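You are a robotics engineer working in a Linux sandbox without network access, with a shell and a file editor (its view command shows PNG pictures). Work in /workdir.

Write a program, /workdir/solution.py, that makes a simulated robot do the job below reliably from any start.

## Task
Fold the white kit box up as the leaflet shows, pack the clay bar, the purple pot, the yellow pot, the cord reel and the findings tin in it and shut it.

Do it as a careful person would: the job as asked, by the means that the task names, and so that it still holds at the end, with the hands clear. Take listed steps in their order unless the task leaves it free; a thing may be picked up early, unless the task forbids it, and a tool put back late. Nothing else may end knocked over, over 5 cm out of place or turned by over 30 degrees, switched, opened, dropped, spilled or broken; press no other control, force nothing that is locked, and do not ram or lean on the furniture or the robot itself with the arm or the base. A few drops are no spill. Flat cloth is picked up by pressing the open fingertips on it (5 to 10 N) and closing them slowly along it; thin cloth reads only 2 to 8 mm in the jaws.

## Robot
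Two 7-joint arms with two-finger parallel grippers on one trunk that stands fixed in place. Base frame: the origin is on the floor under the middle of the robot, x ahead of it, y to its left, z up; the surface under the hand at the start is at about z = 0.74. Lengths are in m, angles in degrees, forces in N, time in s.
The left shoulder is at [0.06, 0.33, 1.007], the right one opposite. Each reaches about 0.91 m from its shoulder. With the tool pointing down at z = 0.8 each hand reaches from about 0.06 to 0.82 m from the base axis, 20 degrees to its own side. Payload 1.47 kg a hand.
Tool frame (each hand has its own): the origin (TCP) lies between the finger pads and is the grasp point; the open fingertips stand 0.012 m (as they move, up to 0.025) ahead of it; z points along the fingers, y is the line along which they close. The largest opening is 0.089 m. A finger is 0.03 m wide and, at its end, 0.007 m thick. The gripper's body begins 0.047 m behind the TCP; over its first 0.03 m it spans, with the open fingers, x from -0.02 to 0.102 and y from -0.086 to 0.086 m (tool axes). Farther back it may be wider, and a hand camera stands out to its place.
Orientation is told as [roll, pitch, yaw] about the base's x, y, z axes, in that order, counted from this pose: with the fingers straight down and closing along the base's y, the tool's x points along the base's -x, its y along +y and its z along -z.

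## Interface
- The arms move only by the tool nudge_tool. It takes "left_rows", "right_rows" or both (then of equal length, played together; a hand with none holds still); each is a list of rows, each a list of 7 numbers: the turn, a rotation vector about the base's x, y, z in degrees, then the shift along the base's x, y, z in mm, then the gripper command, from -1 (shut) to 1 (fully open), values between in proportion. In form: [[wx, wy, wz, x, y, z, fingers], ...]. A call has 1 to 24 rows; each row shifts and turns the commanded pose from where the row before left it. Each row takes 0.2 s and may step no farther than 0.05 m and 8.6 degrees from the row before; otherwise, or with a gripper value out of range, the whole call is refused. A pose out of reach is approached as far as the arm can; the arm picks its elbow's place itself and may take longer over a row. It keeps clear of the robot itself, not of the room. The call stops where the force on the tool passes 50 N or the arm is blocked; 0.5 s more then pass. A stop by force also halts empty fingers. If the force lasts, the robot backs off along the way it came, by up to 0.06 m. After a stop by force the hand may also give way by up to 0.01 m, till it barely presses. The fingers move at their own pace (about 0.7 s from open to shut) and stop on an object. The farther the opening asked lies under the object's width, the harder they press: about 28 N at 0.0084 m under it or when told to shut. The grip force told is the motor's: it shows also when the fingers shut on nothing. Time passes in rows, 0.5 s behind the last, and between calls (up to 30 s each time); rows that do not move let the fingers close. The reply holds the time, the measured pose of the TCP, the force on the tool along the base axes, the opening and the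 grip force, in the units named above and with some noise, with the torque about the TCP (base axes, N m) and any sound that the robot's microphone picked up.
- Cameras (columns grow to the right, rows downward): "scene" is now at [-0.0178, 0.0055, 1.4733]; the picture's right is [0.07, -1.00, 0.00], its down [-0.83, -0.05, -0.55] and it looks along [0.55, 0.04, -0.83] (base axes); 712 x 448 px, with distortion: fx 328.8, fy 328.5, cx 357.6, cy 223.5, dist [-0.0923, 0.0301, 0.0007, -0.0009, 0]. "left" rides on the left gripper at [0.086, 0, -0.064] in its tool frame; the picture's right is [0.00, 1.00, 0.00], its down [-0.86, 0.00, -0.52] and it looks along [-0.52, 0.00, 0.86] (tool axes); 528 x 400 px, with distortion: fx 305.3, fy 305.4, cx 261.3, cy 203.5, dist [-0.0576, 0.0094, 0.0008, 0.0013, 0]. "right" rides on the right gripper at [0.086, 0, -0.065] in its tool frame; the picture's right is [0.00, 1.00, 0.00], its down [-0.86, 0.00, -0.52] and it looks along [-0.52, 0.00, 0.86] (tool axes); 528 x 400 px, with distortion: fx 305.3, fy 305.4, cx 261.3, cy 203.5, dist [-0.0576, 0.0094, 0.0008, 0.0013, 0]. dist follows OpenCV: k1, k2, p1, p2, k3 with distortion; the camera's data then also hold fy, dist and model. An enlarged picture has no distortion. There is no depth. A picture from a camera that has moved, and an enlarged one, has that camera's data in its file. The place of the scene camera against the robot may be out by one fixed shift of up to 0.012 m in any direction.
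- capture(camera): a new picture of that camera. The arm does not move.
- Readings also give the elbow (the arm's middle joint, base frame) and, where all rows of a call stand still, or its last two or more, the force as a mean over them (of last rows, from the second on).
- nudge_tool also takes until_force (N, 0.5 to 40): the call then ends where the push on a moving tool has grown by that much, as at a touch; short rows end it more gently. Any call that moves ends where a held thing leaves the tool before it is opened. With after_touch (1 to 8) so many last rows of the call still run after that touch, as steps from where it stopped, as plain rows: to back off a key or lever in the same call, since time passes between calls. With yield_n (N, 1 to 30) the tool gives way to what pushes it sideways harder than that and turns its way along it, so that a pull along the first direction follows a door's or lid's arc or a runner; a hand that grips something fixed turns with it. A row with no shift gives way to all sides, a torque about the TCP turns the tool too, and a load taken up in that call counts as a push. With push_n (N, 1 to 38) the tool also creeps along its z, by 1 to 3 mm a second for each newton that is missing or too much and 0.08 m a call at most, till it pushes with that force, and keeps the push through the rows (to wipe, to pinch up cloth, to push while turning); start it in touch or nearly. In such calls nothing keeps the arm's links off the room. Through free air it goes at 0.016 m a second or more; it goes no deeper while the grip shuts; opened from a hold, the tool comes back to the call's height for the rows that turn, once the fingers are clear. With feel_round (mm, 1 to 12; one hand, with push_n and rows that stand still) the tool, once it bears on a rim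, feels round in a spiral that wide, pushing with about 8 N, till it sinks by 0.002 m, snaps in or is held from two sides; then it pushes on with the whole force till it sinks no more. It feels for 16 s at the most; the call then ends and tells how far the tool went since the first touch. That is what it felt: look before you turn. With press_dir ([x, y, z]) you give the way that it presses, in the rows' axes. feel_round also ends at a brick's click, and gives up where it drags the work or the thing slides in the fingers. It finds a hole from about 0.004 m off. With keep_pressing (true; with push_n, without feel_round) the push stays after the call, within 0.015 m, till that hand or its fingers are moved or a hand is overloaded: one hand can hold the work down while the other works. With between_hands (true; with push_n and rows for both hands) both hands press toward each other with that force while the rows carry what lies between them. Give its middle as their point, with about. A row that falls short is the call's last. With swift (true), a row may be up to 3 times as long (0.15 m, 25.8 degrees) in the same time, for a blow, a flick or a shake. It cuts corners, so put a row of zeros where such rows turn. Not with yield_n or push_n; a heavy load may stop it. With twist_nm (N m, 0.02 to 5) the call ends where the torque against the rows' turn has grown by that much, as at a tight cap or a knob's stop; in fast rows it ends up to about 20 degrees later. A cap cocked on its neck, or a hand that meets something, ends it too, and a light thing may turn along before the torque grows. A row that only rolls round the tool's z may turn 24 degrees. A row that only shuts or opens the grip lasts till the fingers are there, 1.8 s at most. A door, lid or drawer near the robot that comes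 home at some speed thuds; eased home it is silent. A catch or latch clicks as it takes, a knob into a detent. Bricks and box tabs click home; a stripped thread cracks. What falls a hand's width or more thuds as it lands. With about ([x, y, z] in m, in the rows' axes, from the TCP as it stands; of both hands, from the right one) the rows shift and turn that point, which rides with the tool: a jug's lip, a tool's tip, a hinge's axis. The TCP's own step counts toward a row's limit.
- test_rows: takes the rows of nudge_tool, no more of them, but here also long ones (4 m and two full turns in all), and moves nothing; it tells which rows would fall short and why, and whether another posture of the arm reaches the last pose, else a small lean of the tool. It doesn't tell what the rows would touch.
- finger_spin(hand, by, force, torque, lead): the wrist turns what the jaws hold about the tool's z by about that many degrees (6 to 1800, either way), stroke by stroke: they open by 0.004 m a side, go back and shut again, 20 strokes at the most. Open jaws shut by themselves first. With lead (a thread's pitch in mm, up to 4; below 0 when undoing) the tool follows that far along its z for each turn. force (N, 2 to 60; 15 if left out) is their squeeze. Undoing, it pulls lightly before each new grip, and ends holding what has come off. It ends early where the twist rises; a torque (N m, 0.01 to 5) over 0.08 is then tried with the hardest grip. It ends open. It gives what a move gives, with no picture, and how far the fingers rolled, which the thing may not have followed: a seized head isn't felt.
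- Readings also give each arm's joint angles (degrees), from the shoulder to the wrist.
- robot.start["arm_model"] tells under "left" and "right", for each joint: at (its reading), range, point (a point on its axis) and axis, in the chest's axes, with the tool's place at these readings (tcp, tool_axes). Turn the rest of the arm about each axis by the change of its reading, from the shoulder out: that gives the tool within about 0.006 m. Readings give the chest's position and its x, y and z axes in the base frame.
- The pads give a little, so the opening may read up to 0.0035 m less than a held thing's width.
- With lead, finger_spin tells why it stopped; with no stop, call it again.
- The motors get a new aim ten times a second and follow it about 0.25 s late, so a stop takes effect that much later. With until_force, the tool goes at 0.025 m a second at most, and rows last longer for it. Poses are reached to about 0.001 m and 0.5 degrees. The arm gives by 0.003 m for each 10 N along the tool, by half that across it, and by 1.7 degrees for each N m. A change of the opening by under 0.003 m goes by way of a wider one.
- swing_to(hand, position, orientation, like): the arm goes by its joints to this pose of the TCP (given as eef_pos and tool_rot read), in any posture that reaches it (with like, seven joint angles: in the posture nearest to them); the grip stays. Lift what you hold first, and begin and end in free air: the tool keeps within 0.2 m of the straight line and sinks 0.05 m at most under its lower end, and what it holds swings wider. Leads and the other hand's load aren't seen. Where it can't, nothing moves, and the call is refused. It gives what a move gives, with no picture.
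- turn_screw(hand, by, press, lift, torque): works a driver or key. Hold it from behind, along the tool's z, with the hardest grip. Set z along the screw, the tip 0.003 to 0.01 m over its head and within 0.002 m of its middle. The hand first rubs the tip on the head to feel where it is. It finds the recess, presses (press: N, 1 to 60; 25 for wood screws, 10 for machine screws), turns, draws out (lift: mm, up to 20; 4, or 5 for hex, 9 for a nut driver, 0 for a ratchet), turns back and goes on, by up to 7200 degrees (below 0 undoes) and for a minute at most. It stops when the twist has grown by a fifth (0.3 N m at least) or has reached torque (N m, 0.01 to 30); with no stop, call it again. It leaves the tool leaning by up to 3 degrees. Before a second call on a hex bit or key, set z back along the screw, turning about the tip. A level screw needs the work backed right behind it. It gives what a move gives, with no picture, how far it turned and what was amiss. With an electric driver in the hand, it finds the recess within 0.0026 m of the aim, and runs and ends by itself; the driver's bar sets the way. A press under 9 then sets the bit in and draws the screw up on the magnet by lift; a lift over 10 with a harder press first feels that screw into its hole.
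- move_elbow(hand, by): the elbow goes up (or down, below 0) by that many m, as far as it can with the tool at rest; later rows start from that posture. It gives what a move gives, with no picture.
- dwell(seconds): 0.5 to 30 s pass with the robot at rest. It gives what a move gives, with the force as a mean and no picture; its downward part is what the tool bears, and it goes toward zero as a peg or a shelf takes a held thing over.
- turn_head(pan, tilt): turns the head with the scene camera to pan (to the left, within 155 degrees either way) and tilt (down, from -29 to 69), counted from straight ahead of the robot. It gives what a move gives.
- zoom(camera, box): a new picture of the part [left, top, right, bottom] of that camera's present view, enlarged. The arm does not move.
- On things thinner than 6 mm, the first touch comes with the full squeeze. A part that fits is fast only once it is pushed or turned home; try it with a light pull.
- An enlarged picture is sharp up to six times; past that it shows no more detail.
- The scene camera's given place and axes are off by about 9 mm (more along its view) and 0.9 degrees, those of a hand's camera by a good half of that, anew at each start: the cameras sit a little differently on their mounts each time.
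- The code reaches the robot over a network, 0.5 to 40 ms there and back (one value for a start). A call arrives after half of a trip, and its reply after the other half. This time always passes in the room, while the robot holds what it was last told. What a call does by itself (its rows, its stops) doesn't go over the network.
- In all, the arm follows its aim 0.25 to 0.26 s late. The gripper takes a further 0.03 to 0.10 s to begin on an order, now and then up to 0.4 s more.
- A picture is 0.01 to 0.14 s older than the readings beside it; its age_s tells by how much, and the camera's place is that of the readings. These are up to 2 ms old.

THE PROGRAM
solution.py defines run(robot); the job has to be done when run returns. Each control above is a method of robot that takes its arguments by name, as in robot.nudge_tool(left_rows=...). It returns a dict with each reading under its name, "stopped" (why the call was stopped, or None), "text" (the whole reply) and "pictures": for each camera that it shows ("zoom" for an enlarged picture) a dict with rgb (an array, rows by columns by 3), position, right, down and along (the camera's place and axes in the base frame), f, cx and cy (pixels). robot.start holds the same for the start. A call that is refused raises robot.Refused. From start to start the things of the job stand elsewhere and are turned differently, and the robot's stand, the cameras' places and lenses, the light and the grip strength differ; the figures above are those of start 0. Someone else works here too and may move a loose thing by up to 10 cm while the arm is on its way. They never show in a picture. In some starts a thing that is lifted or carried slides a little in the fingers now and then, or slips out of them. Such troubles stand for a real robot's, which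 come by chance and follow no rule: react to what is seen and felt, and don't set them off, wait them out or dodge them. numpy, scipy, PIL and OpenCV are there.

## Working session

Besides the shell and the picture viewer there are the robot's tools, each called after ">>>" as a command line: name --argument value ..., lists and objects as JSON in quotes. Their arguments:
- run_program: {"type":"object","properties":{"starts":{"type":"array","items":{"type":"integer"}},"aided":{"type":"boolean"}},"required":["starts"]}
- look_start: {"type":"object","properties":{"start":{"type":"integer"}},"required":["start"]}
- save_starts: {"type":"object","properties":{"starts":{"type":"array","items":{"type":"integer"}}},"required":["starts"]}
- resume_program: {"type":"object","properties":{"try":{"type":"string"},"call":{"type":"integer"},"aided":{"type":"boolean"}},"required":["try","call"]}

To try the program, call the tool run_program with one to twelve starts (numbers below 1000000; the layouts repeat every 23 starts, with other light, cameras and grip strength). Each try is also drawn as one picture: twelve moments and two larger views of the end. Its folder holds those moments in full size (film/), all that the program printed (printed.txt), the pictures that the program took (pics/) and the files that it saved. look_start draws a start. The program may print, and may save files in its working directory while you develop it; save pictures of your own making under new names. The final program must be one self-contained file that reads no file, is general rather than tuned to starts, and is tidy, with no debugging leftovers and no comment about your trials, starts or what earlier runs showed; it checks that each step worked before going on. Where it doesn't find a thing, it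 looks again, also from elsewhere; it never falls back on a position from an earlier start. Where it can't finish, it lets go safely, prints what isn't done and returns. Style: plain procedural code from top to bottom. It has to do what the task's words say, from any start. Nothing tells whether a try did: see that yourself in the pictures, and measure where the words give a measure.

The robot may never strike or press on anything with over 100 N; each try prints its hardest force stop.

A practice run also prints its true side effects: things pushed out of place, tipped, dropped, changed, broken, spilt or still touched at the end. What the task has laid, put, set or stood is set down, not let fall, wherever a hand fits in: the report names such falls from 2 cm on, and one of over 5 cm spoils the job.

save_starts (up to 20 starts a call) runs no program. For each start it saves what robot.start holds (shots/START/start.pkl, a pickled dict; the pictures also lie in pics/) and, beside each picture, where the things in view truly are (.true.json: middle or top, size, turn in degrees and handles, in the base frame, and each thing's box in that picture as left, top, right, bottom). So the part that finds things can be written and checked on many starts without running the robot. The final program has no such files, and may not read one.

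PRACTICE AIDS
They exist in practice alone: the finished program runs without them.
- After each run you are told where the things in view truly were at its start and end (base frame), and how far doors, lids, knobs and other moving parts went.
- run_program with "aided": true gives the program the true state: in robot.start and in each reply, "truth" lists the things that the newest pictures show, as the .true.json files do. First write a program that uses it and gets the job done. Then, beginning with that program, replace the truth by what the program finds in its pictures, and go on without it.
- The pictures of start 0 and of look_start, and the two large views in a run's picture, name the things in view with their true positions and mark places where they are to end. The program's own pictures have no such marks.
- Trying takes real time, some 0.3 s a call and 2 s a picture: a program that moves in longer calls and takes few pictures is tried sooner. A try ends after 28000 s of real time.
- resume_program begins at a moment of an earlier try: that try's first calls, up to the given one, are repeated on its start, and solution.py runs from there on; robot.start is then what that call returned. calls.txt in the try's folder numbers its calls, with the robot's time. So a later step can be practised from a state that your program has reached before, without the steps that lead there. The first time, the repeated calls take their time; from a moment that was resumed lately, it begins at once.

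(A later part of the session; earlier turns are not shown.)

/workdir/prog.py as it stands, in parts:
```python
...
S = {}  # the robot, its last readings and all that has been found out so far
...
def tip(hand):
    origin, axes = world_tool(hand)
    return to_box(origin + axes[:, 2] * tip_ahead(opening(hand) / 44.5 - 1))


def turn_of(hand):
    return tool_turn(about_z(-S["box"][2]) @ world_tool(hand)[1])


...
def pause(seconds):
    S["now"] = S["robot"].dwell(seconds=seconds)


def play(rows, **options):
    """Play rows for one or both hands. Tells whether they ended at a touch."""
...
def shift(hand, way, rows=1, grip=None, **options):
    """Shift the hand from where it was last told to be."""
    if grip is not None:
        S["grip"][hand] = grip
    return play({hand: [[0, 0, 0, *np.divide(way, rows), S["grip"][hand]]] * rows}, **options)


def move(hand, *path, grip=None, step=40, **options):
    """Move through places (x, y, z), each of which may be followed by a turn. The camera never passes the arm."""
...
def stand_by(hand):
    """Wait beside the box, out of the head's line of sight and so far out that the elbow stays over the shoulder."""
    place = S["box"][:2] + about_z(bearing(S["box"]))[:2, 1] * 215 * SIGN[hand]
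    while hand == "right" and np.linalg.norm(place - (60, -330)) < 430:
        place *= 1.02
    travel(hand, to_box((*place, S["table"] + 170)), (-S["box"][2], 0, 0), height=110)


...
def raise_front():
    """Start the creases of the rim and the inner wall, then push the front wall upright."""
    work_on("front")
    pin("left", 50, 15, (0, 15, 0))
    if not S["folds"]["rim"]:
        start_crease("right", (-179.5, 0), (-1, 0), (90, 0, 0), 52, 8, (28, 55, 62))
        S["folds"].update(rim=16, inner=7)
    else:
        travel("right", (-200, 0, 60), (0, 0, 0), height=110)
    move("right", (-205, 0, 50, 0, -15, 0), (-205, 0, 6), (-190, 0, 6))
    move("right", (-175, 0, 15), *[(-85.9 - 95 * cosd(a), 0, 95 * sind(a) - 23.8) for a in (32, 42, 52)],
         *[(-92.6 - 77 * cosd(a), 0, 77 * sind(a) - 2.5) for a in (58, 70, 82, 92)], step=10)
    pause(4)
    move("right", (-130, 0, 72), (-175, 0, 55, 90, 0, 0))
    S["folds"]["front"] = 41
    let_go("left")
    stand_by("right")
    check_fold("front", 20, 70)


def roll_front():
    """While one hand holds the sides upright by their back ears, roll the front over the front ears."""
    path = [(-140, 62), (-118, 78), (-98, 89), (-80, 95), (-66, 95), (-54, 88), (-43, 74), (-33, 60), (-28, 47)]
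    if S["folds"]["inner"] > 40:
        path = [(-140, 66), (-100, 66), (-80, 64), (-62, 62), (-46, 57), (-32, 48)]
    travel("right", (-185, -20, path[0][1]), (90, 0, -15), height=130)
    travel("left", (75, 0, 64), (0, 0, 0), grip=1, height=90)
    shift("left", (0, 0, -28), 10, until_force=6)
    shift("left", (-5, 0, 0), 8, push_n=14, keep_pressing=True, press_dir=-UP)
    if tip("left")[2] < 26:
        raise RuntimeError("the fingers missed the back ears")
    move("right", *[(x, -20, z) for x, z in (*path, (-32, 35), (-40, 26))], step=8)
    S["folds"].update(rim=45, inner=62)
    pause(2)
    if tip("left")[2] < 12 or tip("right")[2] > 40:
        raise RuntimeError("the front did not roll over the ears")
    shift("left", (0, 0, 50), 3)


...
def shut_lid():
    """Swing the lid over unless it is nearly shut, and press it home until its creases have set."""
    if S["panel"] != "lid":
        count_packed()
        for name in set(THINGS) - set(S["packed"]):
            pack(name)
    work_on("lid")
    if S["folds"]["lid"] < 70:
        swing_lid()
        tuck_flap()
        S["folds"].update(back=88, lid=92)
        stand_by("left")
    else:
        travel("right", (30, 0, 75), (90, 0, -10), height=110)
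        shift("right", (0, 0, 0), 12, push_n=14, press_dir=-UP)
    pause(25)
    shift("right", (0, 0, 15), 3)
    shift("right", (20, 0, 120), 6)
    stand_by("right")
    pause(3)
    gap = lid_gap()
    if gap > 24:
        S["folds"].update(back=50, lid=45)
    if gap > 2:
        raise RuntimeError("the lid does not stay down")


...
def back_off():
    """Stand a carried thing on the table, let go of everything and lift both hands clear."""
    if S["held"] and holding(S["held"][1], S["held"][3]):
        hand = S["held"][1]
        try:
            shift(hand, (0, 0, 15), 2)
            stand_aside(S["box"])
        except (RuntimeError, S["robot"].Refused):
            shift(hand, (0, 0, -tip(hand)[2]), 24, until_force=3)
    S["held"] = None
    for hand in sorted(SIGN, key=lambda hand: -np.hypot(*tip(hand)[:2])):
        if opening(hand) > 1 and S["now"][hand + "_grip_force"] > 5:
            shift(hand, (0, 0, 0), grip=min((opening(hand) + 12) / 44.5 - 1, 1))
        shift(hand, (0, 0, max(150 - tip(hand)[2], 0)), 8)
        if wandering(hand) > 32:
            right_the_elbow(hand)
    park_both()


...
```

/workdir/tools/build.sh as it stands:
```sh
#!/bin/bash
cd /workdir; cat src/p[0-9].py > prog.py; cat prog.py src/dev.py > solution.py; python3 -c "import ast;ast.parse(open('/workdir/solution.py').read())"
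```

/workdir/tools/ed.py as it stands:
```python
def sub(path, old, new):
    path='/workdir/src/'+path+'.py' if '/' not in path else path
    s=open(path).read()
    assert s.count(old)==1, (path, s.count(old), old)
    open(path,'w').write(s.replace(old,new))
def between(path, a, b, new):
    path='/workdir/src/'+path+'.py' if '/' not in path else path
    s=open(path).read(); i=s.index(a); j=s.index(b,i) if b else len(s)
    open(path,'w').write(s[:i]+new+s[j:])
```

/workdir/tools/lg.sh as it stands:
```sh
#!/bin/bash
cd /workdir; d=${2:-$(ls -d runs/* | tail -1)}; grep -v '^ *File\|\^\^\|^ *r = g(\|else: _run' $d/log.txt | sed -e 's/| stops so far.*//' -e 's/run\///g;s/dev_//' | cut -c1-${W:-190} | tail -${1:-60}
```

```bash
cd /workdir; W=230 tools/lg.sh 2000 runs/084_start68 | grep -E '^(17[0-9]|18[0-9]|19[0-9]|20[0-9]|21[0-9]|22[0-9]) |PRINT|measure_fold' | sed -n 1,80p
```

```text
 measure_fold left side 74 fit0.21 true 73.9
 measure_fold right side 72 fit0.20 true None
 measure_fold right side 72 fit0.20 true None
 measure_fold right front ear 86 fit0.17 true 86.1
 measure_fold right back ear 84 fit0.17 true 84.9
 measure_fold left side 74 fit0.19 true None
 measure_fold left front ear 92 fit0.15 true None
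 measure_fold left back ear 91 fit0.14 true 91.8
170 [364] stand_by/travel/move: L[204.4 66.4 169.5] f[-0.5 0.5 0.4] 
171 [365] stand_by/travel/move: R[-175.5 -0.6 109.6] f[0.3 0.1 -0.8] ELBOW-375 J[16.5, -25.2, -23.9] 
172 [366] stand_by/travel/right_the_elbow: R[-175.5 -0.6 109.5] f[-0.2 -0.6 -0.2] 
173 [371] stand_by/travel/move: R[-211. -154.5 170.3] f[-0.2 -0.4 0.8] 
 measure_fold front 42 fit0.15 true None
175 [378] roll_front/travel/move: R[-185.9 -20.4 60.7] f[0. 0.6 -0.1] off[-1 0 0 0] ELBOW-347 J[-1.2, -3.4, -13.8] 
176 [381] roll_front/travel/move: L[75.9 -0.2 65.9] f[-0.4 0.4 -0.6] w89 
177 [384] lock_front/roll_front/shift: L[75.2 -1.4 41.2] f[-1. -1.3 3.6] w90 RS84 LS91 off[-1 4 0 0] 
178 [386] lock_front/roll_front/shift: L[70.7 -3.7 31.8] f[1.6 0.8 12. ] w91 RB90 LB98 RS92 RF88 
179 [391] lock_front/roll_front/move: (l[0 4 13]) R[-52.2 -19.9 88.8] f[-0.4 0.7 1. ] IW12 WT32 LB104 FW90 LF98 
180 [395] lock_front/roll_front/move: (l[0 -3 13]) R[-29.4 -22.9 49.1] f[-1.4 10. 42.3] IW55 WT48 LB109 LF115 
181 [395] lock_front/roll_front/pause: L[69. -7.9 30.4] f[0.2 2.9 4.3] w87 R[-31.1 -25.4 43.8] f[-0.2 -2.9 3.3] IW63 WT52 RB92 LB119 LF109 off[2 0 -3 0] STOP stopped (right hand): the force on the tool passed its limit at 50 N (th
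PRINT Trouble in lock_front: the front did not roll over the ears
182 [398] recover/back_off/shift: L[69.9 -6.8 147.1] f[0.1 0.1 0.2] w89 (r[0 -2 4]) RF92 RS84 RB85 LB92 
183 [399] recover/back_off/right_the_elbow: L[69.8 -6.6 146.7] f[-0.1 0.2 -0.3] w89 
184 [401] recover/back_off/shift: R[-32.1 -24.9 148.5] f[-0.2 -0.1 -0.3] IW32 RF86 WT30 RS73 FW50 LF91 off[3 1 -3 0] 
185 [407] park/cross_to/move: L[407.5 324.4 330.2] f[-0.2 0.4 0.9] w89 LS74 
186 [408] park/cross_to/move: L[422.9 339. 337. ] f[-0.2 -0.9 0.5] w89 
187 [409] park_both/park/right_the_elbow: L[422.8 338.8 337. ] f[-0.1 0. -0.2] w89 
188 [415] park/cross_to/move: R[-6.3 -80.4 332.5] f[-0.5 -0.3 0.4] 
189 [416] park/cross_to/move: R[-4.3 -82.2 339.9] f[-0.7 0.4 0.5] 
191 [421] roll_front/travel/move: R[-183.4 -18.5 64.5] f[-0. 0.1 0.3] off[-1 1 0 0] ELBOW-346 J[7.2, -5.6, -21.0] 
192 [425] roll_front/travel/move: L[75.6 -0.7 63.3] f[0.1 0.5 0.4] w89 
193 [428] lock_front/roll_front/shift: L[75.1 0.7 39.9] f[-1. 0.7 5.6] w90 RS86 LS92 off[-1 6 1 0] 
194 [430] lock_front/roll_front/shift: L[71.2 -2.7 31.2] f[0.9 2.3 12.2] w88 RB90 LB105 RS92 LS76 RF89 
195 [435] lock_front/roll_front/move: (l[1 1 14]) R[-42.8 -24.8 62. ] f[-14.1 2.4 24.9] IW45 WT40 FW91 LF111 
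196 [437] lock_front/roll_front/move: (l[0 3 5]) R[-32.3 -25.8 56.3] f[-0.6 1.8 3.7] IW53 RB93 WT43 LB112 RS90 off[1 4 0 0] STOP stopped in row 7 (right hand): the force on the tool passed its limit at 53 N (the readings are from 
PRINT Trouble in lock_front: stopped in row 7 (right hand): the force on the tool passed its limit at 53 N (the readings are from after the stop); the commanded pose is now the measured one
197 [439] recover/back_off/shift: L[70.9 -5. 148.9] f[-0.5 0.6 0.3] w89 (r[1 1 4]) RS87 RB85 LS84 LB92 
198 [441] recover/back_off/shift: R[-32.8 -25.9 150.1] f[-0.4 -0.3 0.1] IW32 RF86 WT30 RS73 FW52 LF91 off[6 3 0 0] 
199 [447] park/cross_to/move: L[389.4 339.3 332.6] f[0.4 -0.6 0. ] w89 LS74 
200 [448] park/cross_to/move: L[404.2 354.6 340.4] f[0.1 -0.4 0.5] w89 
201 [454] park/cross_to/move: R[-8.5 -80.4 329.9] f[-0.4 0.1 0.1] 
202 [455] park/cross_to/move: R[-7.5 -83. 337.6] f[0.2 0.2 -0.3] 
203 [456] park_both/park/right_the_elbow: R[-7.6 -82.8 337.6] f[-0.2 0.8 -0.1] 
205 [461] roll_front/travel/move: R[-183.6 -20.7 65.2] f[-0.8 0.2 0.4] off[-1 0 0 0] ELBOW-350 J[13.9, -5.1, -26.7] 
206 [465] roll_front/travel/move: L[74.6 -1. 62.9] f[0.4 -0.1 0.4] w89 
207 [468] lock_front/roll_front/shift: L[75.4 -1.8 39.2] f[0.3 -0.1 5.1] w91 RS87 LS92 off[-1 4 0 0] 
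208 [470] lock_front/roll_front/shift: L[72. -3.9 31.8] f[0.8 -0.3 12.1] w91 RB90 LB97 RS92 RF89 
209 [475] lock_front/roll_front/move: (l[0 1 14]) R[-37.1 -19.2 52.1] f[-0.4 0.6 1.8] IW51 WT52 FW90 
210 [477] lock_front/roll_front/move: (l[0 0 14]) R[-38.1 -19.8 28.7] f[1.8 -0.7 2.7] IW73 WT64 
211 [480] lock_front/roll_front/pause: L[70.9 -4.5 31.5] f[0.8 -0. 14. ] w91 R[-38.4 -19.8 28.3] f[2.4 -0.8 2.6] 
212 [481] lock_front/roll_front/shift: L[69.4 -0.7 68. ] f[0.5 0.4 0.5] w88 WT66 FW87 RS87 RB85 LB92 
213 [482] hold_down/travel/move: L[70. -1.2 85.4] f[0.4 -0.1 0.2] w88 LF89 
214 [484] hold_down/travel/move: L[97.9 46. 16.6] f[0.2 -0.2 -0.2] LS87 off[-4 4 0 0] 
215 [486] hold_down/touch_down/shift: L[98.6 45.7 4.5] f[-0.1 -0.6 0.3] STOP touch
216 [489] seat_front/hold_down/shift: L[98.2 42.4 3.1] f[-0.2 13.4 30.1] WT64 off[-6 2 -1 0] 
217 [492] lock_front/seat_front/move: (l[-2 11 29]) R[-36.4 -16.6 13.3] f[3.8 -0.5 1.9] IW87 off[-5 6 -1 0] 
218 [494] lock_front/seat_front/shift: (l[-1 9 28]) R[-50.5 -14.9 12.3] f[4.3 0.2 0.6] IW103 BW2 off[-7 6 -2 2] 
219 [497] lock_front/seat_front/shift: (l[-6 2 28]) R[-68.9 -12.8 11.1] f[14.1 4.5 -4.1] IW114 FW90 off[-14 5 -4 3] 
220 [501] lock_front/seat_front/shift: (l[-5 1 28]) R[-69.1 -14.5 3.2] f[2.6 8. 24.6] BW0 off[-14 5 -4 0] 
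221 [502] lock_front/seat_front/shift: L[98.6 71.7 54.9] f[0.4 0.2 -1. ] (r[3 8 23]) 
222 [505] lock_front/seat_front/move: L[-71.3 65.8 70.1] f[0.5 -0.2 -0.1] (r[2 8 23]) off[2 5 -4 0] 
223 [508] seat_front/touch_down/shift: L[-73.1 65.4 56.3] f[0.3 -1.1 1.5] (r[2 8 23]) STOP touch
224 [511] lock_front/seat_front/shift: L[-73.5 62.2 52.6] f[3. 15.4 31.9] (r[2 5 21]) IW95 WT86 RS89 LS89 | heard: click, click
225 [512] lock_front/seat_front/shift: (l[3 10 30]) R[-42. -15.8 10. ] f[-0.6 0.1 -0.3] IW93 off[1 2 -4 1] 
226 [513] seat_front/let_go/shift: (l[2 10 31]) R[-41.5 -16.4 84.7] f[-0.4 -0. 0.1] 
227 [514] stand_by/travel/move: (l[2 10 30]) R[-41.2 -16.2 111.4] f[-0.5 0.5 0.2] WT88 
228 [515] stand_by/travel/right_the_elbow: (l[1 8 31]) R[-41.2 -15.7 111.6] f[0.2 0.2 -0.2] 
229 [518] stand_by/travel/move: (l[2 9 31]) R[-203.7 -176.3 169.9] f[0.7 -0.4 0.3] IW91 ELBOW-353 J[1.8, -4.1, -25.6] 
 measure_fold flap 72 fit0.14 true 74.0
 measure_fold right wing 95 fit0.20 true 95.1
 measure_fold left wing 94 fit0.19 true 94.7
 measure_fold back 34 fit0.13 true 34.2
PRINT Trouble in shut_lid: a place was out of reach
PRINT Trouble in shut_lid: stopped in row 8 (left hand): the force on the tool passed its limit at 51 N (the readings are from after the stop) (hand on the other arm); the commanded pose is now the measured one
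PRINT The box is folded, packed and shut.
```

```bash
cd /workdir; W=250 tools/lg.sh 45 runs/084_start68; ls runs/084_start68 runs/084_start68/film
```

```text
 see_thing yellow pot err[0.5 0.2 0. ]
 spot cord reel 0.80
 spot cord reel 0.78
 see_thing cord reel err[0.7 0.9 0. ]
 spot findings tin 0.58
 spot findings tin 0.50
 see_thing findings tin err[-0.8 1.9 0. ]
426 [954] swing_lid/travel/move: L[-108.4 2.3 110.2] f[0.2 -0.3 -0.7] 
427 [955] swing_lid/travel/move: L[-108.1 0.9 38.6] f[-0.8 -0.4 -0.6] 
428 [957] shut_lid/swing_lid/move: L[-90. -0.3 38.4] f[-1.2 0.1 0.2] off[2 0 0 0] 
429 [962] swing_lid/travel/move: R[274.4 1.7 68. ] f[1.1 0.4 0.9] FL94 off[-1 0 0 0] 
430 [968] shut_lid/swing_lid/move: R[106.7 -0.9 167.5] f[0.1 -0.1 0.3] FL74 LID7 off[0 -1 -1 0] 
431 [969] shut_lid/swing_lid/move: R[89.6 -0.7 169.6] f[0.4 1.1 -0.7] 
432 [975] shut_lid/swing_lid/move: R[-11.3 -0.4 85.3] f[-0. -1.6 0.8] LID71 
433 [976] shut_lid/swing_lid/shift: L[-104.4 -1. 37. ] f[0.6 0.5 0.1] 
434 [978] shut_lid/swing_lid/move: R[23.2 0.1 74.6] f[0.4 0.4 2.5] BW90 
435 [980] shut_lid/tuck_flap/move: L[-88. 0.8 62.2] f[-0.7 -0.2 0.2] FL90 LID68 
436 [981] shut_lid/tuck_flap/shift: L[-75.8 1.5 63.6] f[-0.9 -0. -0.8] FL107 
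437 [983] attempt/shut_lid/tuck_flap: L[-78.7 0.9 56.2] f[-0.9 0.8 0.3] R[22.9 0.1 65.1] f[0.5 -0.6 5. ] FL101 LID81 BW88 
438 [984] shut_lid/tuck_flap/shift: L[-106.1 1.2 67.2] f[-0.5 -0. -0.2] FL94 RB90 
439 [987] shut_lid/tuck_flap/shift: R[22.5 0.6 52. ] f[-4. 0.5 13.1] LID95 FL85 LB90 
440 [990] stand_by/travel/move: L[29.7 70.7 140. ] f[-5.6 -4. -1.8] (r[5 3 10]) off[2 0 -1 0] | left hand out of reach, approached as far as the arm can: row 15 (row 15: the arm would meet the other arm; short by 0.015 m and 8.0 degrees)
PRINT Trouble in shut_lid: a place was out of reach
441 [992] recover/back_off/shift: L[29.9 70.5 140.3] f[-6. -3.4 -2.1] (r[6 3 9]) 
442 [995] recover/back_off/shift: R[9.7 -9. 118.1] f[-0.3 0.5 -0.1] STOP stopped in row 8 (left hand): the force on the tool passed its limit at 51 N (the readings are from after the stop) (hand on the other arm); the commanded pose is now the measur
PRINT Trouble in shut_lid: stopped in row 8 (left hand): the force on the tool passed its limit at 51 N (the readings are from after the stop) (hand on the other arm); the commanded pose is now the measured one
443 [997] recover/back_off/shift: L[29.6 60.4 184. ] f[0.4 -0.3 3.3] 
444 [999] recover/back_off/shift: (l[-2 6 21]) R[5.8 -13. 140.5] f[1.9 -6.9 -22.3] 
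445 [1005] park/cross_to/move: L[287. 450.2 316.5] f[0.4 -0.3 -0.2] 
446 [1006] park/cross_to/move: L[299.1 468. 321.9] f[-0.2 0.2 0. ] 
447 [1012] park/cross_to/move: R[91.9 -95.5 332.7] f[-0.9 0.4 -1. ] 
448 [1012] park/cross_to/move: R[95.9 -99. 340.2] f[0.1 0.7 -0.7] 
 fit_box 0.96 err[-0.7 -0.5 -0.1]
450 [1017] shut_lid/travel/move: R[30.9 -0.3 73.8] f[0.4 0.2 -0.9] off[1 0 0 0] 
451 [1020] attempt/shut_lid/shift: R[31.7 -0.5 51.9] f[-4.7 0.7 13.6] 
452 [1045] attempt/shut_lid/pause: R[32.9 -1. 52. ] f[-2.4 -1.2 11.7] off[3 0 0 0] 
453 [1046] attempt/shut_lid/shift: R[30.8 0.2 61.1] f[-0.5 -0.3 0.9] 
454 [1048] attempt/shut_lid/shift: R[50.4 -0.5 181. ] f[0.5 0.2 1. ] 
455 [1052] stand_by/travel/move: R[-104. -318.2 169.6] f[0.8 0.8 -1.2] ELBOW-356 J[-12.3, -3.1, -21.0] 
456 [1056] attempt/shut_lid/pause: 
 fit_box 0.96 err[-0.3 -0.2 -0.3]
 lid_gap 0
PRINT The box is folded, packed and shut.
END real 1967 elbow -395.4
FINAL LS90 LF90 LB90 IW93 WT86 RF90 FW89 LW94 BW88 RS90 RB90 RW91 LID95 FL85
runs/084_start68:
calls.txt
data.pkl
film
film.png
log.txt
pics
printed.txt
solution.py

runs/084_start68/film:
00_0s.png
01_27s.png
02_93s.png
03_108s.png
04_155s.png
05_245s.png
06_342s.png
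07_529s.png
08_621s.png
09_727s.png
10_904s.png
11_1056s.png
```

```bash
cd /workdir; for d in runs/084_start{73,34,44,31} runs/082_* runs/081_*; do echo $d; W=170 tools/lg.sh 2000 $d | grep -E 'roll_front' | sed -n 2,7p | cut -d: -f2-; done
```

```text
runs/084_start73
 L[74.3 2.9 61.7] f[-0.5 -0.5 0.2] w89 
 L[75.9 -0.3 39.5] f[0.9 0.2 2.7] w90 RB84 LS91 RS88 STOP touch
 L[73.2 -1.6 33.1] f[1.8 0.6 10.6] w92 RB88 LB90 RS92 
 (l[1 -1 12]) R[-54.5 -19.9 88.8] f[-1.5 -0.7 0.9] IW14 BW3 WT29 FW90 off[-1 -1 0 3] 
 (l[0 0 12]) R[-36. -19.2 29.5] f[2.2 1.2 2.6] IW64 WT69 BW0 off[-1 -1 0 0] 
 L[73.1 -2.7 27.1] f[0.6 -0. 14. ] w91 R[-36.5 -19.3 29.1] f[2.5 0.6 2.2] 
runs/084_start34
 L[74.3 -0.6 63.5] f[0.8 -0.5 -0.2] w89 
 L[76.7 -2.3 37.4] f[-0.1 0. 5.2] w91 RB87 LB87 RS91 LS89 
 L[74.7 -3.2 35.1] f[0.4 0.4 13. ] w91 RB90 LB90 LS92 
 (l[1 0 14]) R[-52.1 -19.9 85.6] f[-2.3 -0.4 1.3] IW14 BW2 WT34 RB93 FW90 RF90 LF90 off[1 0 0 2] 
 (l[0 0 12]) R[-35.1 -18.9 26.4] f[2.6 1.7 2.2] IW67 WT70 BW0 off[1 0 0 0] 
 L[74.6 -3.3 32. ] f[-0.3 1.4 13.8] w91 R[-35.6 -19.1 26.1] f[2.3 2.1 2.4] 
runs/084_start44
 L[75.5 4.6 66.1] f[-0.4 0.2 0.3] w89 
 L[76.7 0.6 40.9] f[0.8 -1.2 3.5] w91 LB86 RB90 LS87 RS88 
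 L[74. -1.8 34.1] f[0.7 0.4 12. ] w92 RB94 LB90 RS92 LS92 
 (l[0 0 13]) R[-54.2 -20.3 87.9] f[-1.2 -0.3 1.5] IW14 RB96 WT29 FW90 
 (l[0 1 14]) R[-37. -19.3 28.5] f[1.3 -0.3 4.7] IW67 WT70 
 L[73.6 -2.8 32.3] f[0.5 -0. 13.9] w92 R[-37.2 -19.6 27.5] f[0.9 1.5 2.8] 
runs/084_start31
 L[76. -2.2 65.8] f[-0.2 0. -1.1] w89 
 L[76.3 -0.5 40.3] f[1. 0.2 3.6] w91 RS88 LS88 
 L[74.6 -2.2 34.7] f[0.8 0.6 13.6] w92 RS92 LS92 
 (l[0 0 13]) R[-56.4 -20.1 87.3] f[-2.3 -0.4 0.8] IW12 WT29 RB90 LB91 FW90 off[0 0 0 2] 
 (l[0 0 13]) R[-35.9 -19.7 28.6] f[2.6 0.2 3.6] IW66 WT70 off[0 -1 0 0] 
 L[73.6 -2.7 33.7] f[1. 1. 14.6] w91 R[-37.6 -19.7 27.2] f[3. -0.2 2.1] IW68 
runs/082_start32
 L[74.4 -1.3 64. ] f[1.2 1.1 1.3] w89 
 L[75. -1.8 40.7] f[0.7 -1. 2.8] w90 RS88 LS87 
 L[72.3 -4.8 34.2] f[1.9 0.8 13.9] w91 RB90 LB90 RS92 LS92 
 (l[1 0 14]) R[-53.4 -19.8 88.1] f[-1.3 -0. 0.7] IW14 RB92 WT29 FW90 RF90 
 (l[1 1 14]) R[-35.9 -21.4 29.1] f[2.7 -1.5 3.2] IW64 WT70 
 L[72.2 -5.5 32.8] f[0.7 0.9 13.6] w91 R[-36.4 -21.2 28.4] f[2.2 -0.9 3.1] 
runs/082_start41
 L[73.6 0.6 65.7] f[0.3 0.8 0.5] w88 
 L[75.9 -1.5 40.8] f[-0.4 0.3 3.7] w90 RS87 LS88 
 L[73.3 -3.9 33.7] f[1. 1.7 13.5] w90 RS92 LS92 RF88 
 (l[0 1 15]) R[-53.3 -19. 89.6] f[-2. -0.2 -0.3] IW14 RB90 WT29 LB89 FW90 off[1 0 0 2] 
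 (l[0 1 14]) R[-35.7 -20.3 29.9] f[3.5 -1.9 2.7] IW64 WT69 off[0 -1 0 0] 
 L[72.6 -4.1 30.3] f[-0.1 0.7 13.9] w90 R[-36.8 -20.3 29.1] f[2.8 -0.5 1.4] off[0 0 0 0] 
runs/082_start45
 R[-182.5 -18.7 60.9] f[0.3 -0.4 0.1] ELBOW-349 J[-6.9, 8.1, -6.4] 
 L[74.7 -0.4 66.7] f[-0.5 -0.2 1. ] w89 
 L[74.5 -1. 38.6] f[-0.3 -0.8 3.4] w90 RS87 LS90 
 L[69.2 -3.1 31.8] f[1.7 1.2 12.4] w91 RB94 LB94 RS92 LS92 RF88 
 (l[0 0 13]) R[-50.6 -22.5 85.4] f[-0.5 0.9 2.9] IW15 WT34 FW90 
 (l[0 0 14]) R[-38.4 -23.6 30.1] f[2.3 -1.4 4. ] IW65 WT70 LF90 
runs/082_start50
 L[73.5 2.1 64. ] f[0.6 1. 0. ] w88 
 L[75.8 -0.5 38.6] f[0.4 0.1 4.4] w91 LB85 RB84 LS90 RS88 
 L[73.9 -2.3 32.9] f[0.9 1. 13. ] w91 RB86 LB88 RS92 
 (l[2 0 13]) R[-53.6 -19.7 87.5] f[-3.4 0.6 1.4] IW15 BW3 WT30 RB90 LB91 FW90 RF90 LF90 off[0 -1 1 3] 
 (l[0 0 12]) R[-34.4 -20.1 29.5] f[2. 0.4 2.4] IW64 WT69 BW0 RB87 LB89 off[0 -1 1 0] 
 L[73. -2.8 28.7] f[-0.3 0.2 12.8] w91 R[-34.9 -20.3 28.9] f[1.3 0.5 4. ] 
runs/081_start27
 L[74.8 -0.9 63.9] f[-0.4 -0.4 0.2] w89 
 L[75.1 -1.8 39.1] f[0.3 0.1 3.4] w90 RS90 LS89 
 L[73. -3.3 35.3] f[0.5 0.1 12.4] w91 RS92 LS92 
 (l[0 0 13]) R[-54.4 -19.9 88.5] f[-2.9 -0.6 0.4] IW14 BW2 RB90 WT30 LB91 FW90 RF90 off[0 -1 0 2] 
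 (l[-1 1 13]) R[-36.4 -20.3 30.2] f[3.2 0.9 3.4] IW65 WT69 BW0 RB88 off[0 -1 0 0] 
 L[72.8 -3.9 32.7] f[0.1 -0. 14.3] w91 R[-36.9 -20.3 29.9] f[1.5 -0.3 2.2] 
runs/081_start30
 R[-182.8 -19.8 60.2] f[0.1 0.5 0.4] 
 L[76.5 -0.2 66.9] f[0.5 0.7 1.1] w89 
 L[78.3 -1. 40.7] f[-0. -0.4 4. ] w91 RB83 RS86 LS88 
 L[76.2 -2.9 33. ] f[1. 1.1 12.1] w90 RB86 LB94 RS92 LS92 
 (l[0 0 14]) R[-52.9 -19.8 86. ] f[-2.8 -0.9 0.4] IW16 RB88 WT30 FW90 
 (l[0 -1 13]) R[-38.1 -19.9 31.1] f[2.3 1.2 3.8] IW66 WT69 LB99 
runs/081_start43
 L[74.9 1.4 64.2] f[0.1 -0.8 -0.7] w89 
 L[77.1 -0.6 40.3] f[-0.5 -0.9 3.7] w91 RB85 LB84 RS88 LS89 
 L[75.6 -2.1 34.4] f[0.3 0.3 13.1] w91 LB87 RS92 LS92 
 (l[1 0 14]) R[-53.5 -19.8 89. ] f[-2.5 0.4 1.6] IW15 BW3 WT31 RB90 LB90 FW90 LF90 off[-1 1 0 3] 
 (l[1 0 14]) R[-34.5 -20.3 30.8] f[2.9 0.2 2.1] IW62 WT69 BW0 RB88 off[-1 1 0 0] 
 L[74.5 -2.9 32.3] f[-0.1 0.8 13.3] w91 R[-35.4 -20.1 30. ] f[3.2 1. 2.9] 
```

```bash
cd /workdir; W=220 tools/lg.sh 3000 runs/084_start34 | grep -B22 -A62 'PRINT Trouble in pack' | grep -v '^ spot\|^ fit_box'
```

```text
 see_thing clay bar err[-2.3 0.2 -2.4]
 see_thing purple pot err[-0.7 0.2 0. ]
>> pack yellow pot at call 369
370 [776] park_both/park/right_the_elbow: R[131.2 -359.7 342.8] f[-0.4 1.1 0. ] 
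 see_thing clay bar err[-2.3 0.2 -2.4]
 see_thing purple pot err[-0.7 0.2 0. ]
 see_thing yellow pot err[-1.2 -1. 0. ]
 plan_grip yellow pot gap23 ('right', 12, 0, 39)
 plan_grip yellow pot gap23 ('right', 12, 0, 39)
373 [787] pick_up/cross_to/move: R[245.4 -194.9 53.5] f[-0.5 -0.5 0.8] w56 
374 [788] pack/pick_up/pause: 
 see_thing yellow pot unseen
PRINT Trouble in pack: the yellow pot has moved
376 [790] recover/back_off/shift: R[243.7 -193.5 150.4] f[-1. 0.1 0.7] w56 
377 [793] recover/back_off/shift: L[145.9 242.6 341.2] f[-0.6 -0.2 -0.3] w48 
378 [796] park/cross_to/move: R[131.2 -357.6 340.9] f[0. 0.6 0. ] w56 
379 [797] park_both/park/right_the_elbow: R[131.2 -357.5 340.5] f[0.2 0.5 0.9] w56 
 measure_fold back 36 fit0.09 true 32.7
381 [800] park_both/park/right_the_elbow: R[131.2 -357.6 340.5] f[-0.3 0.6 0.8] w56 
 see_thing clay bar err[-2.3 0.2 -2.4]
 see_thing purple pot err[-0.7 0.2 0. ]
 see_thing yellow pot err[-0.4 -0.8 0. ]
 plan_grip yellow pot gap24 ('right', 348, 6, 39)
 plan_grip yellow pot gap24 ('right', 348, 6, 39)
384 [812] pick_up/cross_to/move: R[245. -255.3 55.5] f[-1. -0.7 0. ] w56 
385 [813] pack/pick_up/pause: 
 see_thing yellow pot err[0.4 0. 0. ]
387 [814] pack/pick_up/move: R[244.7 -250.3 39.8] f[-0.2 -0.1 0.6] w56 
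388 [816] pack/pick_up/shift: R[245. -252.7 7.5] f[0.4 0.1 0.3] w56 
389 [817] pack/pick_up/shift: R[245. -252.8 5. ] f[0.3 -0.2 -0.4] w38 
390 [818] pack/pick_up/shift: R[244.7 -253.1 25.1] f[1.1 0.7 -1.1] w38 
391 [824] set_down/cross_to/move: R[15.2 -67.2 74.3] f[-0.3 0.1 0.1] w38 
392 [826] set_down/cross_to/move: R[8.8 -35.5 48.9] f[-1. 0.6 1.2] w38 
393 [830] pack/set_down/shift: R[7.8 -35.5 8. ] f[-0.1 0.2 0.1] w38 STOP touch
394 [831] pack/set_down/shift: R[14. -35.4 8.1] f[-0.4 -0.6 1.2] w38 
395 [832] pack/set_down/shift: R[13.8 -35.5 9.2] f[0.3 -0.3 0.3] w48 
396 [834] pack/set_down/shift: R[15.2 -34.1 75.6] f[0.1 1. 0.5] w48 
397 [837] park/cross_to/move: R[131. -360.2 341.2] f[-0. -0.5 -0.2] w48 
398 [838] set_down/park/right_the_elbow: R[131. -360.3 341.1] f[0.3 -0.9 0.5] w48 
399 [840] park_both/park/right_the_elbow: R[131. -360.3 341.1] f[-0.1 0.3 0.7] w48 
 see_thing clay bar err[-1.5 0.2 -2.4]
 see_thing purple pot err[-0.7 0.2 0. ]
 see_thing yellow pot err[-0.5 0.2 0. ]
>> pack cord reel at call 400
401 [844] park_both/park/right_the_elbow: R[131. -360.3 341.1] f[-1.1 -0.1 0.5] w48 
 see_thing clay bar err[-1.5 0.2 -2.4]
 see_thing purple pot err[-0.7 0.2 0. ]
 see_thing yellow pot err[-0.5 0.1 0. ]
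 see_thing cord reel err[-1.1 -0. 0. ]
```

```bash
cd /workdir; W=200 tools/lg.sh 3000 runs/084_start34 | grep -E 'LID-?[0-9]|BW-?[0-9]' | tail -22; for d in runs/084_*; do echo $d; W=250 tools/lg.sh 3000 $d | grep -E 'LID-[0-9]'; done
```

```text
182 [376] lock_front/roll_front/move: (l[1 0 14]) R[-52.1 -19.9 85.6] f[-2.3 -0.4 1.3] IW14 BW2 WT34 RB93 FW90 RF90 LF90 off[1 0 0 2] 
183 [380] lock_front/roll_front/move: (l[0 0 12]) R[-35.1 -18.9 26.4] f[2.6 1.7 2.2] IW67 WT70 BW0 off[1 0 0 0] 
192 [400] lock_front/seat_front/shift: (l[-11 5 30]) R[-59.6 -15.9 12.3] f[15.6 4.7 0.6] IW110 FW90 WT69 BW2 
193 [403] lock_front/seat_front/shift: (l[-10 4 29]) R[-60.4 -15.6 3.4] f[-0.9 -5.8 23.2] BW0 off[-6 0 0 0] 
315 [654] attempt/raise_lid/move: (l[-6 5 23]) R[98. -85.6 126.5] f[4.5 -1.5 -4.6] w3 LID-12 off[3 -1 0 0] 
317 [664] attempt/raise_lid/move: (l[-5 5 23]) R[112.8 -84. 122.5] f[0.2 -2.4 -2.2] w3 LID3 
319 [666] attempt/raise_lid/shift: (l[-6 6 26]) R[101.4 -84.1 204.6] f[0.3 -0.9 0.4] w31 BW35 
321 [670] stand_by/travel/move: L[-21.1 213.5 170.5] f[-0.6 -1. 0.6] LID-0 
334 [700] pack/pick_up/shift: L[449.9 31.2 19. ] f[0.2 0.7 -0.5] w87 BW33 off[1 -1 1 4] 
445 [958] shut_lid/swing_lid/move: R[109.5 2.8 167.4] f[0.8 -0.4 -0.1] FL74 LID6 
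447 [965] shut_lid/swing_lid/move: R[-10.4 -0.1 86.7] f[-0.2 -1.2 1.1] LID71 
449 [968] shut_lid/swing_lid/move: R[21.6 -0. 73.5] f[-0.4 1. 2.7] BW90 
452 [973] attempt/shut_lid/tuck_flap: L[-78.9 -0.4 56.1] f[-1.8 0. 0. ] R[22. 0.1 64.6] f[2.1 -1.7 3.4] LID82 FL96 BW88 
454 [977] shut_lid/tuck_flap/shift: R[21.5 1. 52. ] f[-2.7 -3.8 11.9] LID95 FL85 
FINAL LS90 LB90 BW88 LF90 FW89 LW96 LID95 WT87 RS90 IW92 RF90 RB90 RW91 FL85
runs/084_start31
279 [560] attempt/raise_lid/move: (l[-5 5 25]) R[97.7 -84.5 127.1] f[2.5 -3.4 -1.7] w3 LID-5 BW78 
285 [575] stand_by/travel/move: L[-1.6 213.1 169.5] f[-0.5 0.1 -0.5] LID-1 
runs/084_start34
315 [654] attempt/raise_lid/move: (l[-6 5 23]) R[98. -85.6 126.5] f[4.5 -1.5 -4.6] w3 LID-12 off[3 -1 0 0] 
321 [670] stand_by/travel/move: L[-21.1 213.5 170.5] f[-0.6 -1. 0.6] LID-0 
runs/084_start44
310 [639] attempt/raise_lid/move: (l[-7 4 26]) R[96.7 -86.4 125.8] f[3.4 -2. -7. ] w3 LID-11 
312 [649] attempt/raise_lid/move: (l[-3 3 24]) R[111.5 -81.1 124.5] f[-1.3 -0.4 -6.9] w3 LID-0 off[6 0 2 1] 
runs/084_start68
317 [698] attempt/raise_lid/move: (l[-1 7 24]) R[96.7 -84. 129. ] f[4.5 -5. -5.1] w3 LID-10 
323 [714] stand_by/travel/move: L[162.6 141.7 172.1] f[-0.6 -0.3 -0.2] LID-0 
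runs/084_start73
280 [575] attempt/raise_lid/move: (l[-5 6 26]) R[98.8 -84.8 127.7] f[4.9 -3.8 -5.8] w3 LID-16 
282 [585] attempt/raise_lid/move: (l[-2 5 26]) R[112.7 -82.5 122.3] f[-0.4 -2.4 -5.5] w3 RW92 LID-6 off[5 -1 1 0] 
```

```bash
cd /workdir; W=200 tools/lg.sh 3000 runs/084_start34 | grep -A32 '>> pack clay' | grep -v '^ spot\|^ fit_box'
```

```text
>> pack clay bar at call 323
324 [678] park/cross_to/move: R[131. -359.9 343.2] f[-0.3 -0.1 0.2] off[1 -1 1 0] 
325 [679] park_both/park/right_the_elbow: R[130.8 -359.7 343.2] f[-1.3 -1.2 -0.1] 
326 [683] park/cross_to/move: L[141.6 241.1 340.2] f[0.1 -0.2 -0.2] 
 see_thing clay bar err[-1.9 -1.4 -1. ]
 plan_grip clay bar gap26 ('left', np.float64(364.5498840954442), 42, 70)
 plan_grip clay bar gap26 ('left', np.float64(364.5498840954442), 42, 70)
329 [688] make_way/park/right_the_elbow: R[130.7 -359.7 343.2] f[0. 0.3 -0.3] 
330 [692] pick_up/cross_to/move: L[458.4 30.7 64.3] f[-0.1 -0.7 0.6] w87 
331 [693] pack/pick_up/pause: 
 see_thing clay bar err[-1.1 -0.2 -1. ]
333 [697] pack/pick_up/move: L[450.8 29.1 49. ] f[0. 0.1 0.6] w87 
334 [700] pack/pick_up/shift: L[449.9 31.2 19. ] f[0.2 0.7 -0.5] w87 BW33 off[1 -1 1 4] 
335 [701] pack/pick_up/shift: L[453.3 31.4 16.1] f[-1.1 0.3 0. ] w70 
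336 [702] pack/pick_up/shift: L[454.5 30.3 35.8] f[0.4 -0.4 -1. ] w70 off[1 -1 1 0] 
337 [708] set_down/cross_to/move: L[125.2 7. 136.4] f[0. 0.1 -0.6] w70 
338 [710] set_down/cross_to/move: L[47. 0.3 57.3] f[0.2 1.1 -0.2] w70 
339 [714] pack/set_down/shift: L[47.2 -0.6 19.1] f[-0.2 -0.2 -0.4] w70 STOP touch
340 [715] pack/set_down/shift: L[53.5 0.9 19.2] f[-0.3 -0.1 0. ] w70 
341 [716] pack/set_down/shift: L[51.6 0.9 21.3] f[-0.3 0.2 -0.5] w79 
342 [718] pack/set_down/shift: L[52.6 -0.4 75.2] f[0.1 -0.1 0. ] w79 
343 [722] park/cross_to/move: L[145. 241.4 340.8] f[-0.2 0.1 0.6] w79 
344 [724] set_down/park/right_the_elbow: L[145.2 241. 341.3] f[-0.4 0.2 -0.3] w79 
345 [725] park_both/park/right_the_elbow: L[145.2 241.1 341.1] f[0.1 0.2 0.1] w79 
346 [726] park_both/park/right_the_elbow: R[131.1 -359.9 342.9] f[1. -0.6 0.2] 
```

```bash
cd /workdir; cp -r src src_bak_084; cat > /tmp/e1.py <<'EOF'
exec(open('tools/ed.py').read())
sub('p5', '''    shift("left", (0, 0, -28), 10, until_force=6)
''', '''    lean = turn_of("left")[1:].clip(-3, 3)
    play({"left": [[lean[1], -lean[0], 0, 0, 0, 0, 1]]})  # level, so that both fingers bear alike
    shift("left", (0, 0, -28), 10, until_force=6)
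''')
sub('p5', '''    move("right", *[(x, -20, z) for x, z in (*path, (-32, 35), (-40, 26))], step=8)
    S["folds"].update(rim=45, inner=62)
    pause(2)
    if tip("left")[2] < 12 or tip("right")[2] > 40:
''', '''    caught = move("right", *[(x, -20, z) for x, z in (*path, (-32, 35), (-40, 26))], step=8, until_force=25)
    S["folds"].update(rim=45, inner=62)
    pause(2)
    if caught or tip("left")[2] < 12 or tip("right")[2] > 40:
''')
sub('p8', '''        S["folds"].update(back=88, lid=92)
        stand_by("left")
''', '''        S["folds"].update(back=88, lid=92)
''')
sub('p8', '''    stand_by("right")
    pause(3)
''', '''    stand_by("right")
    stand_by("left")
''')
sub('p9', '''        shift(hand, (0, 0, max(150 - tip(hand)[2], 0)), 8)
''', '''        if tip(hand)[2] < 130:
            shift(hand, (0, 0, 20), 2)
            shift(hand, (0, 0, 150 - tip(hand)[2]), 8, until_force=15)
''')
EOF
python3 /tmp/e1.py && tools/build.sh; awk 'length>120' prog.py
```

```text
(no output)
```

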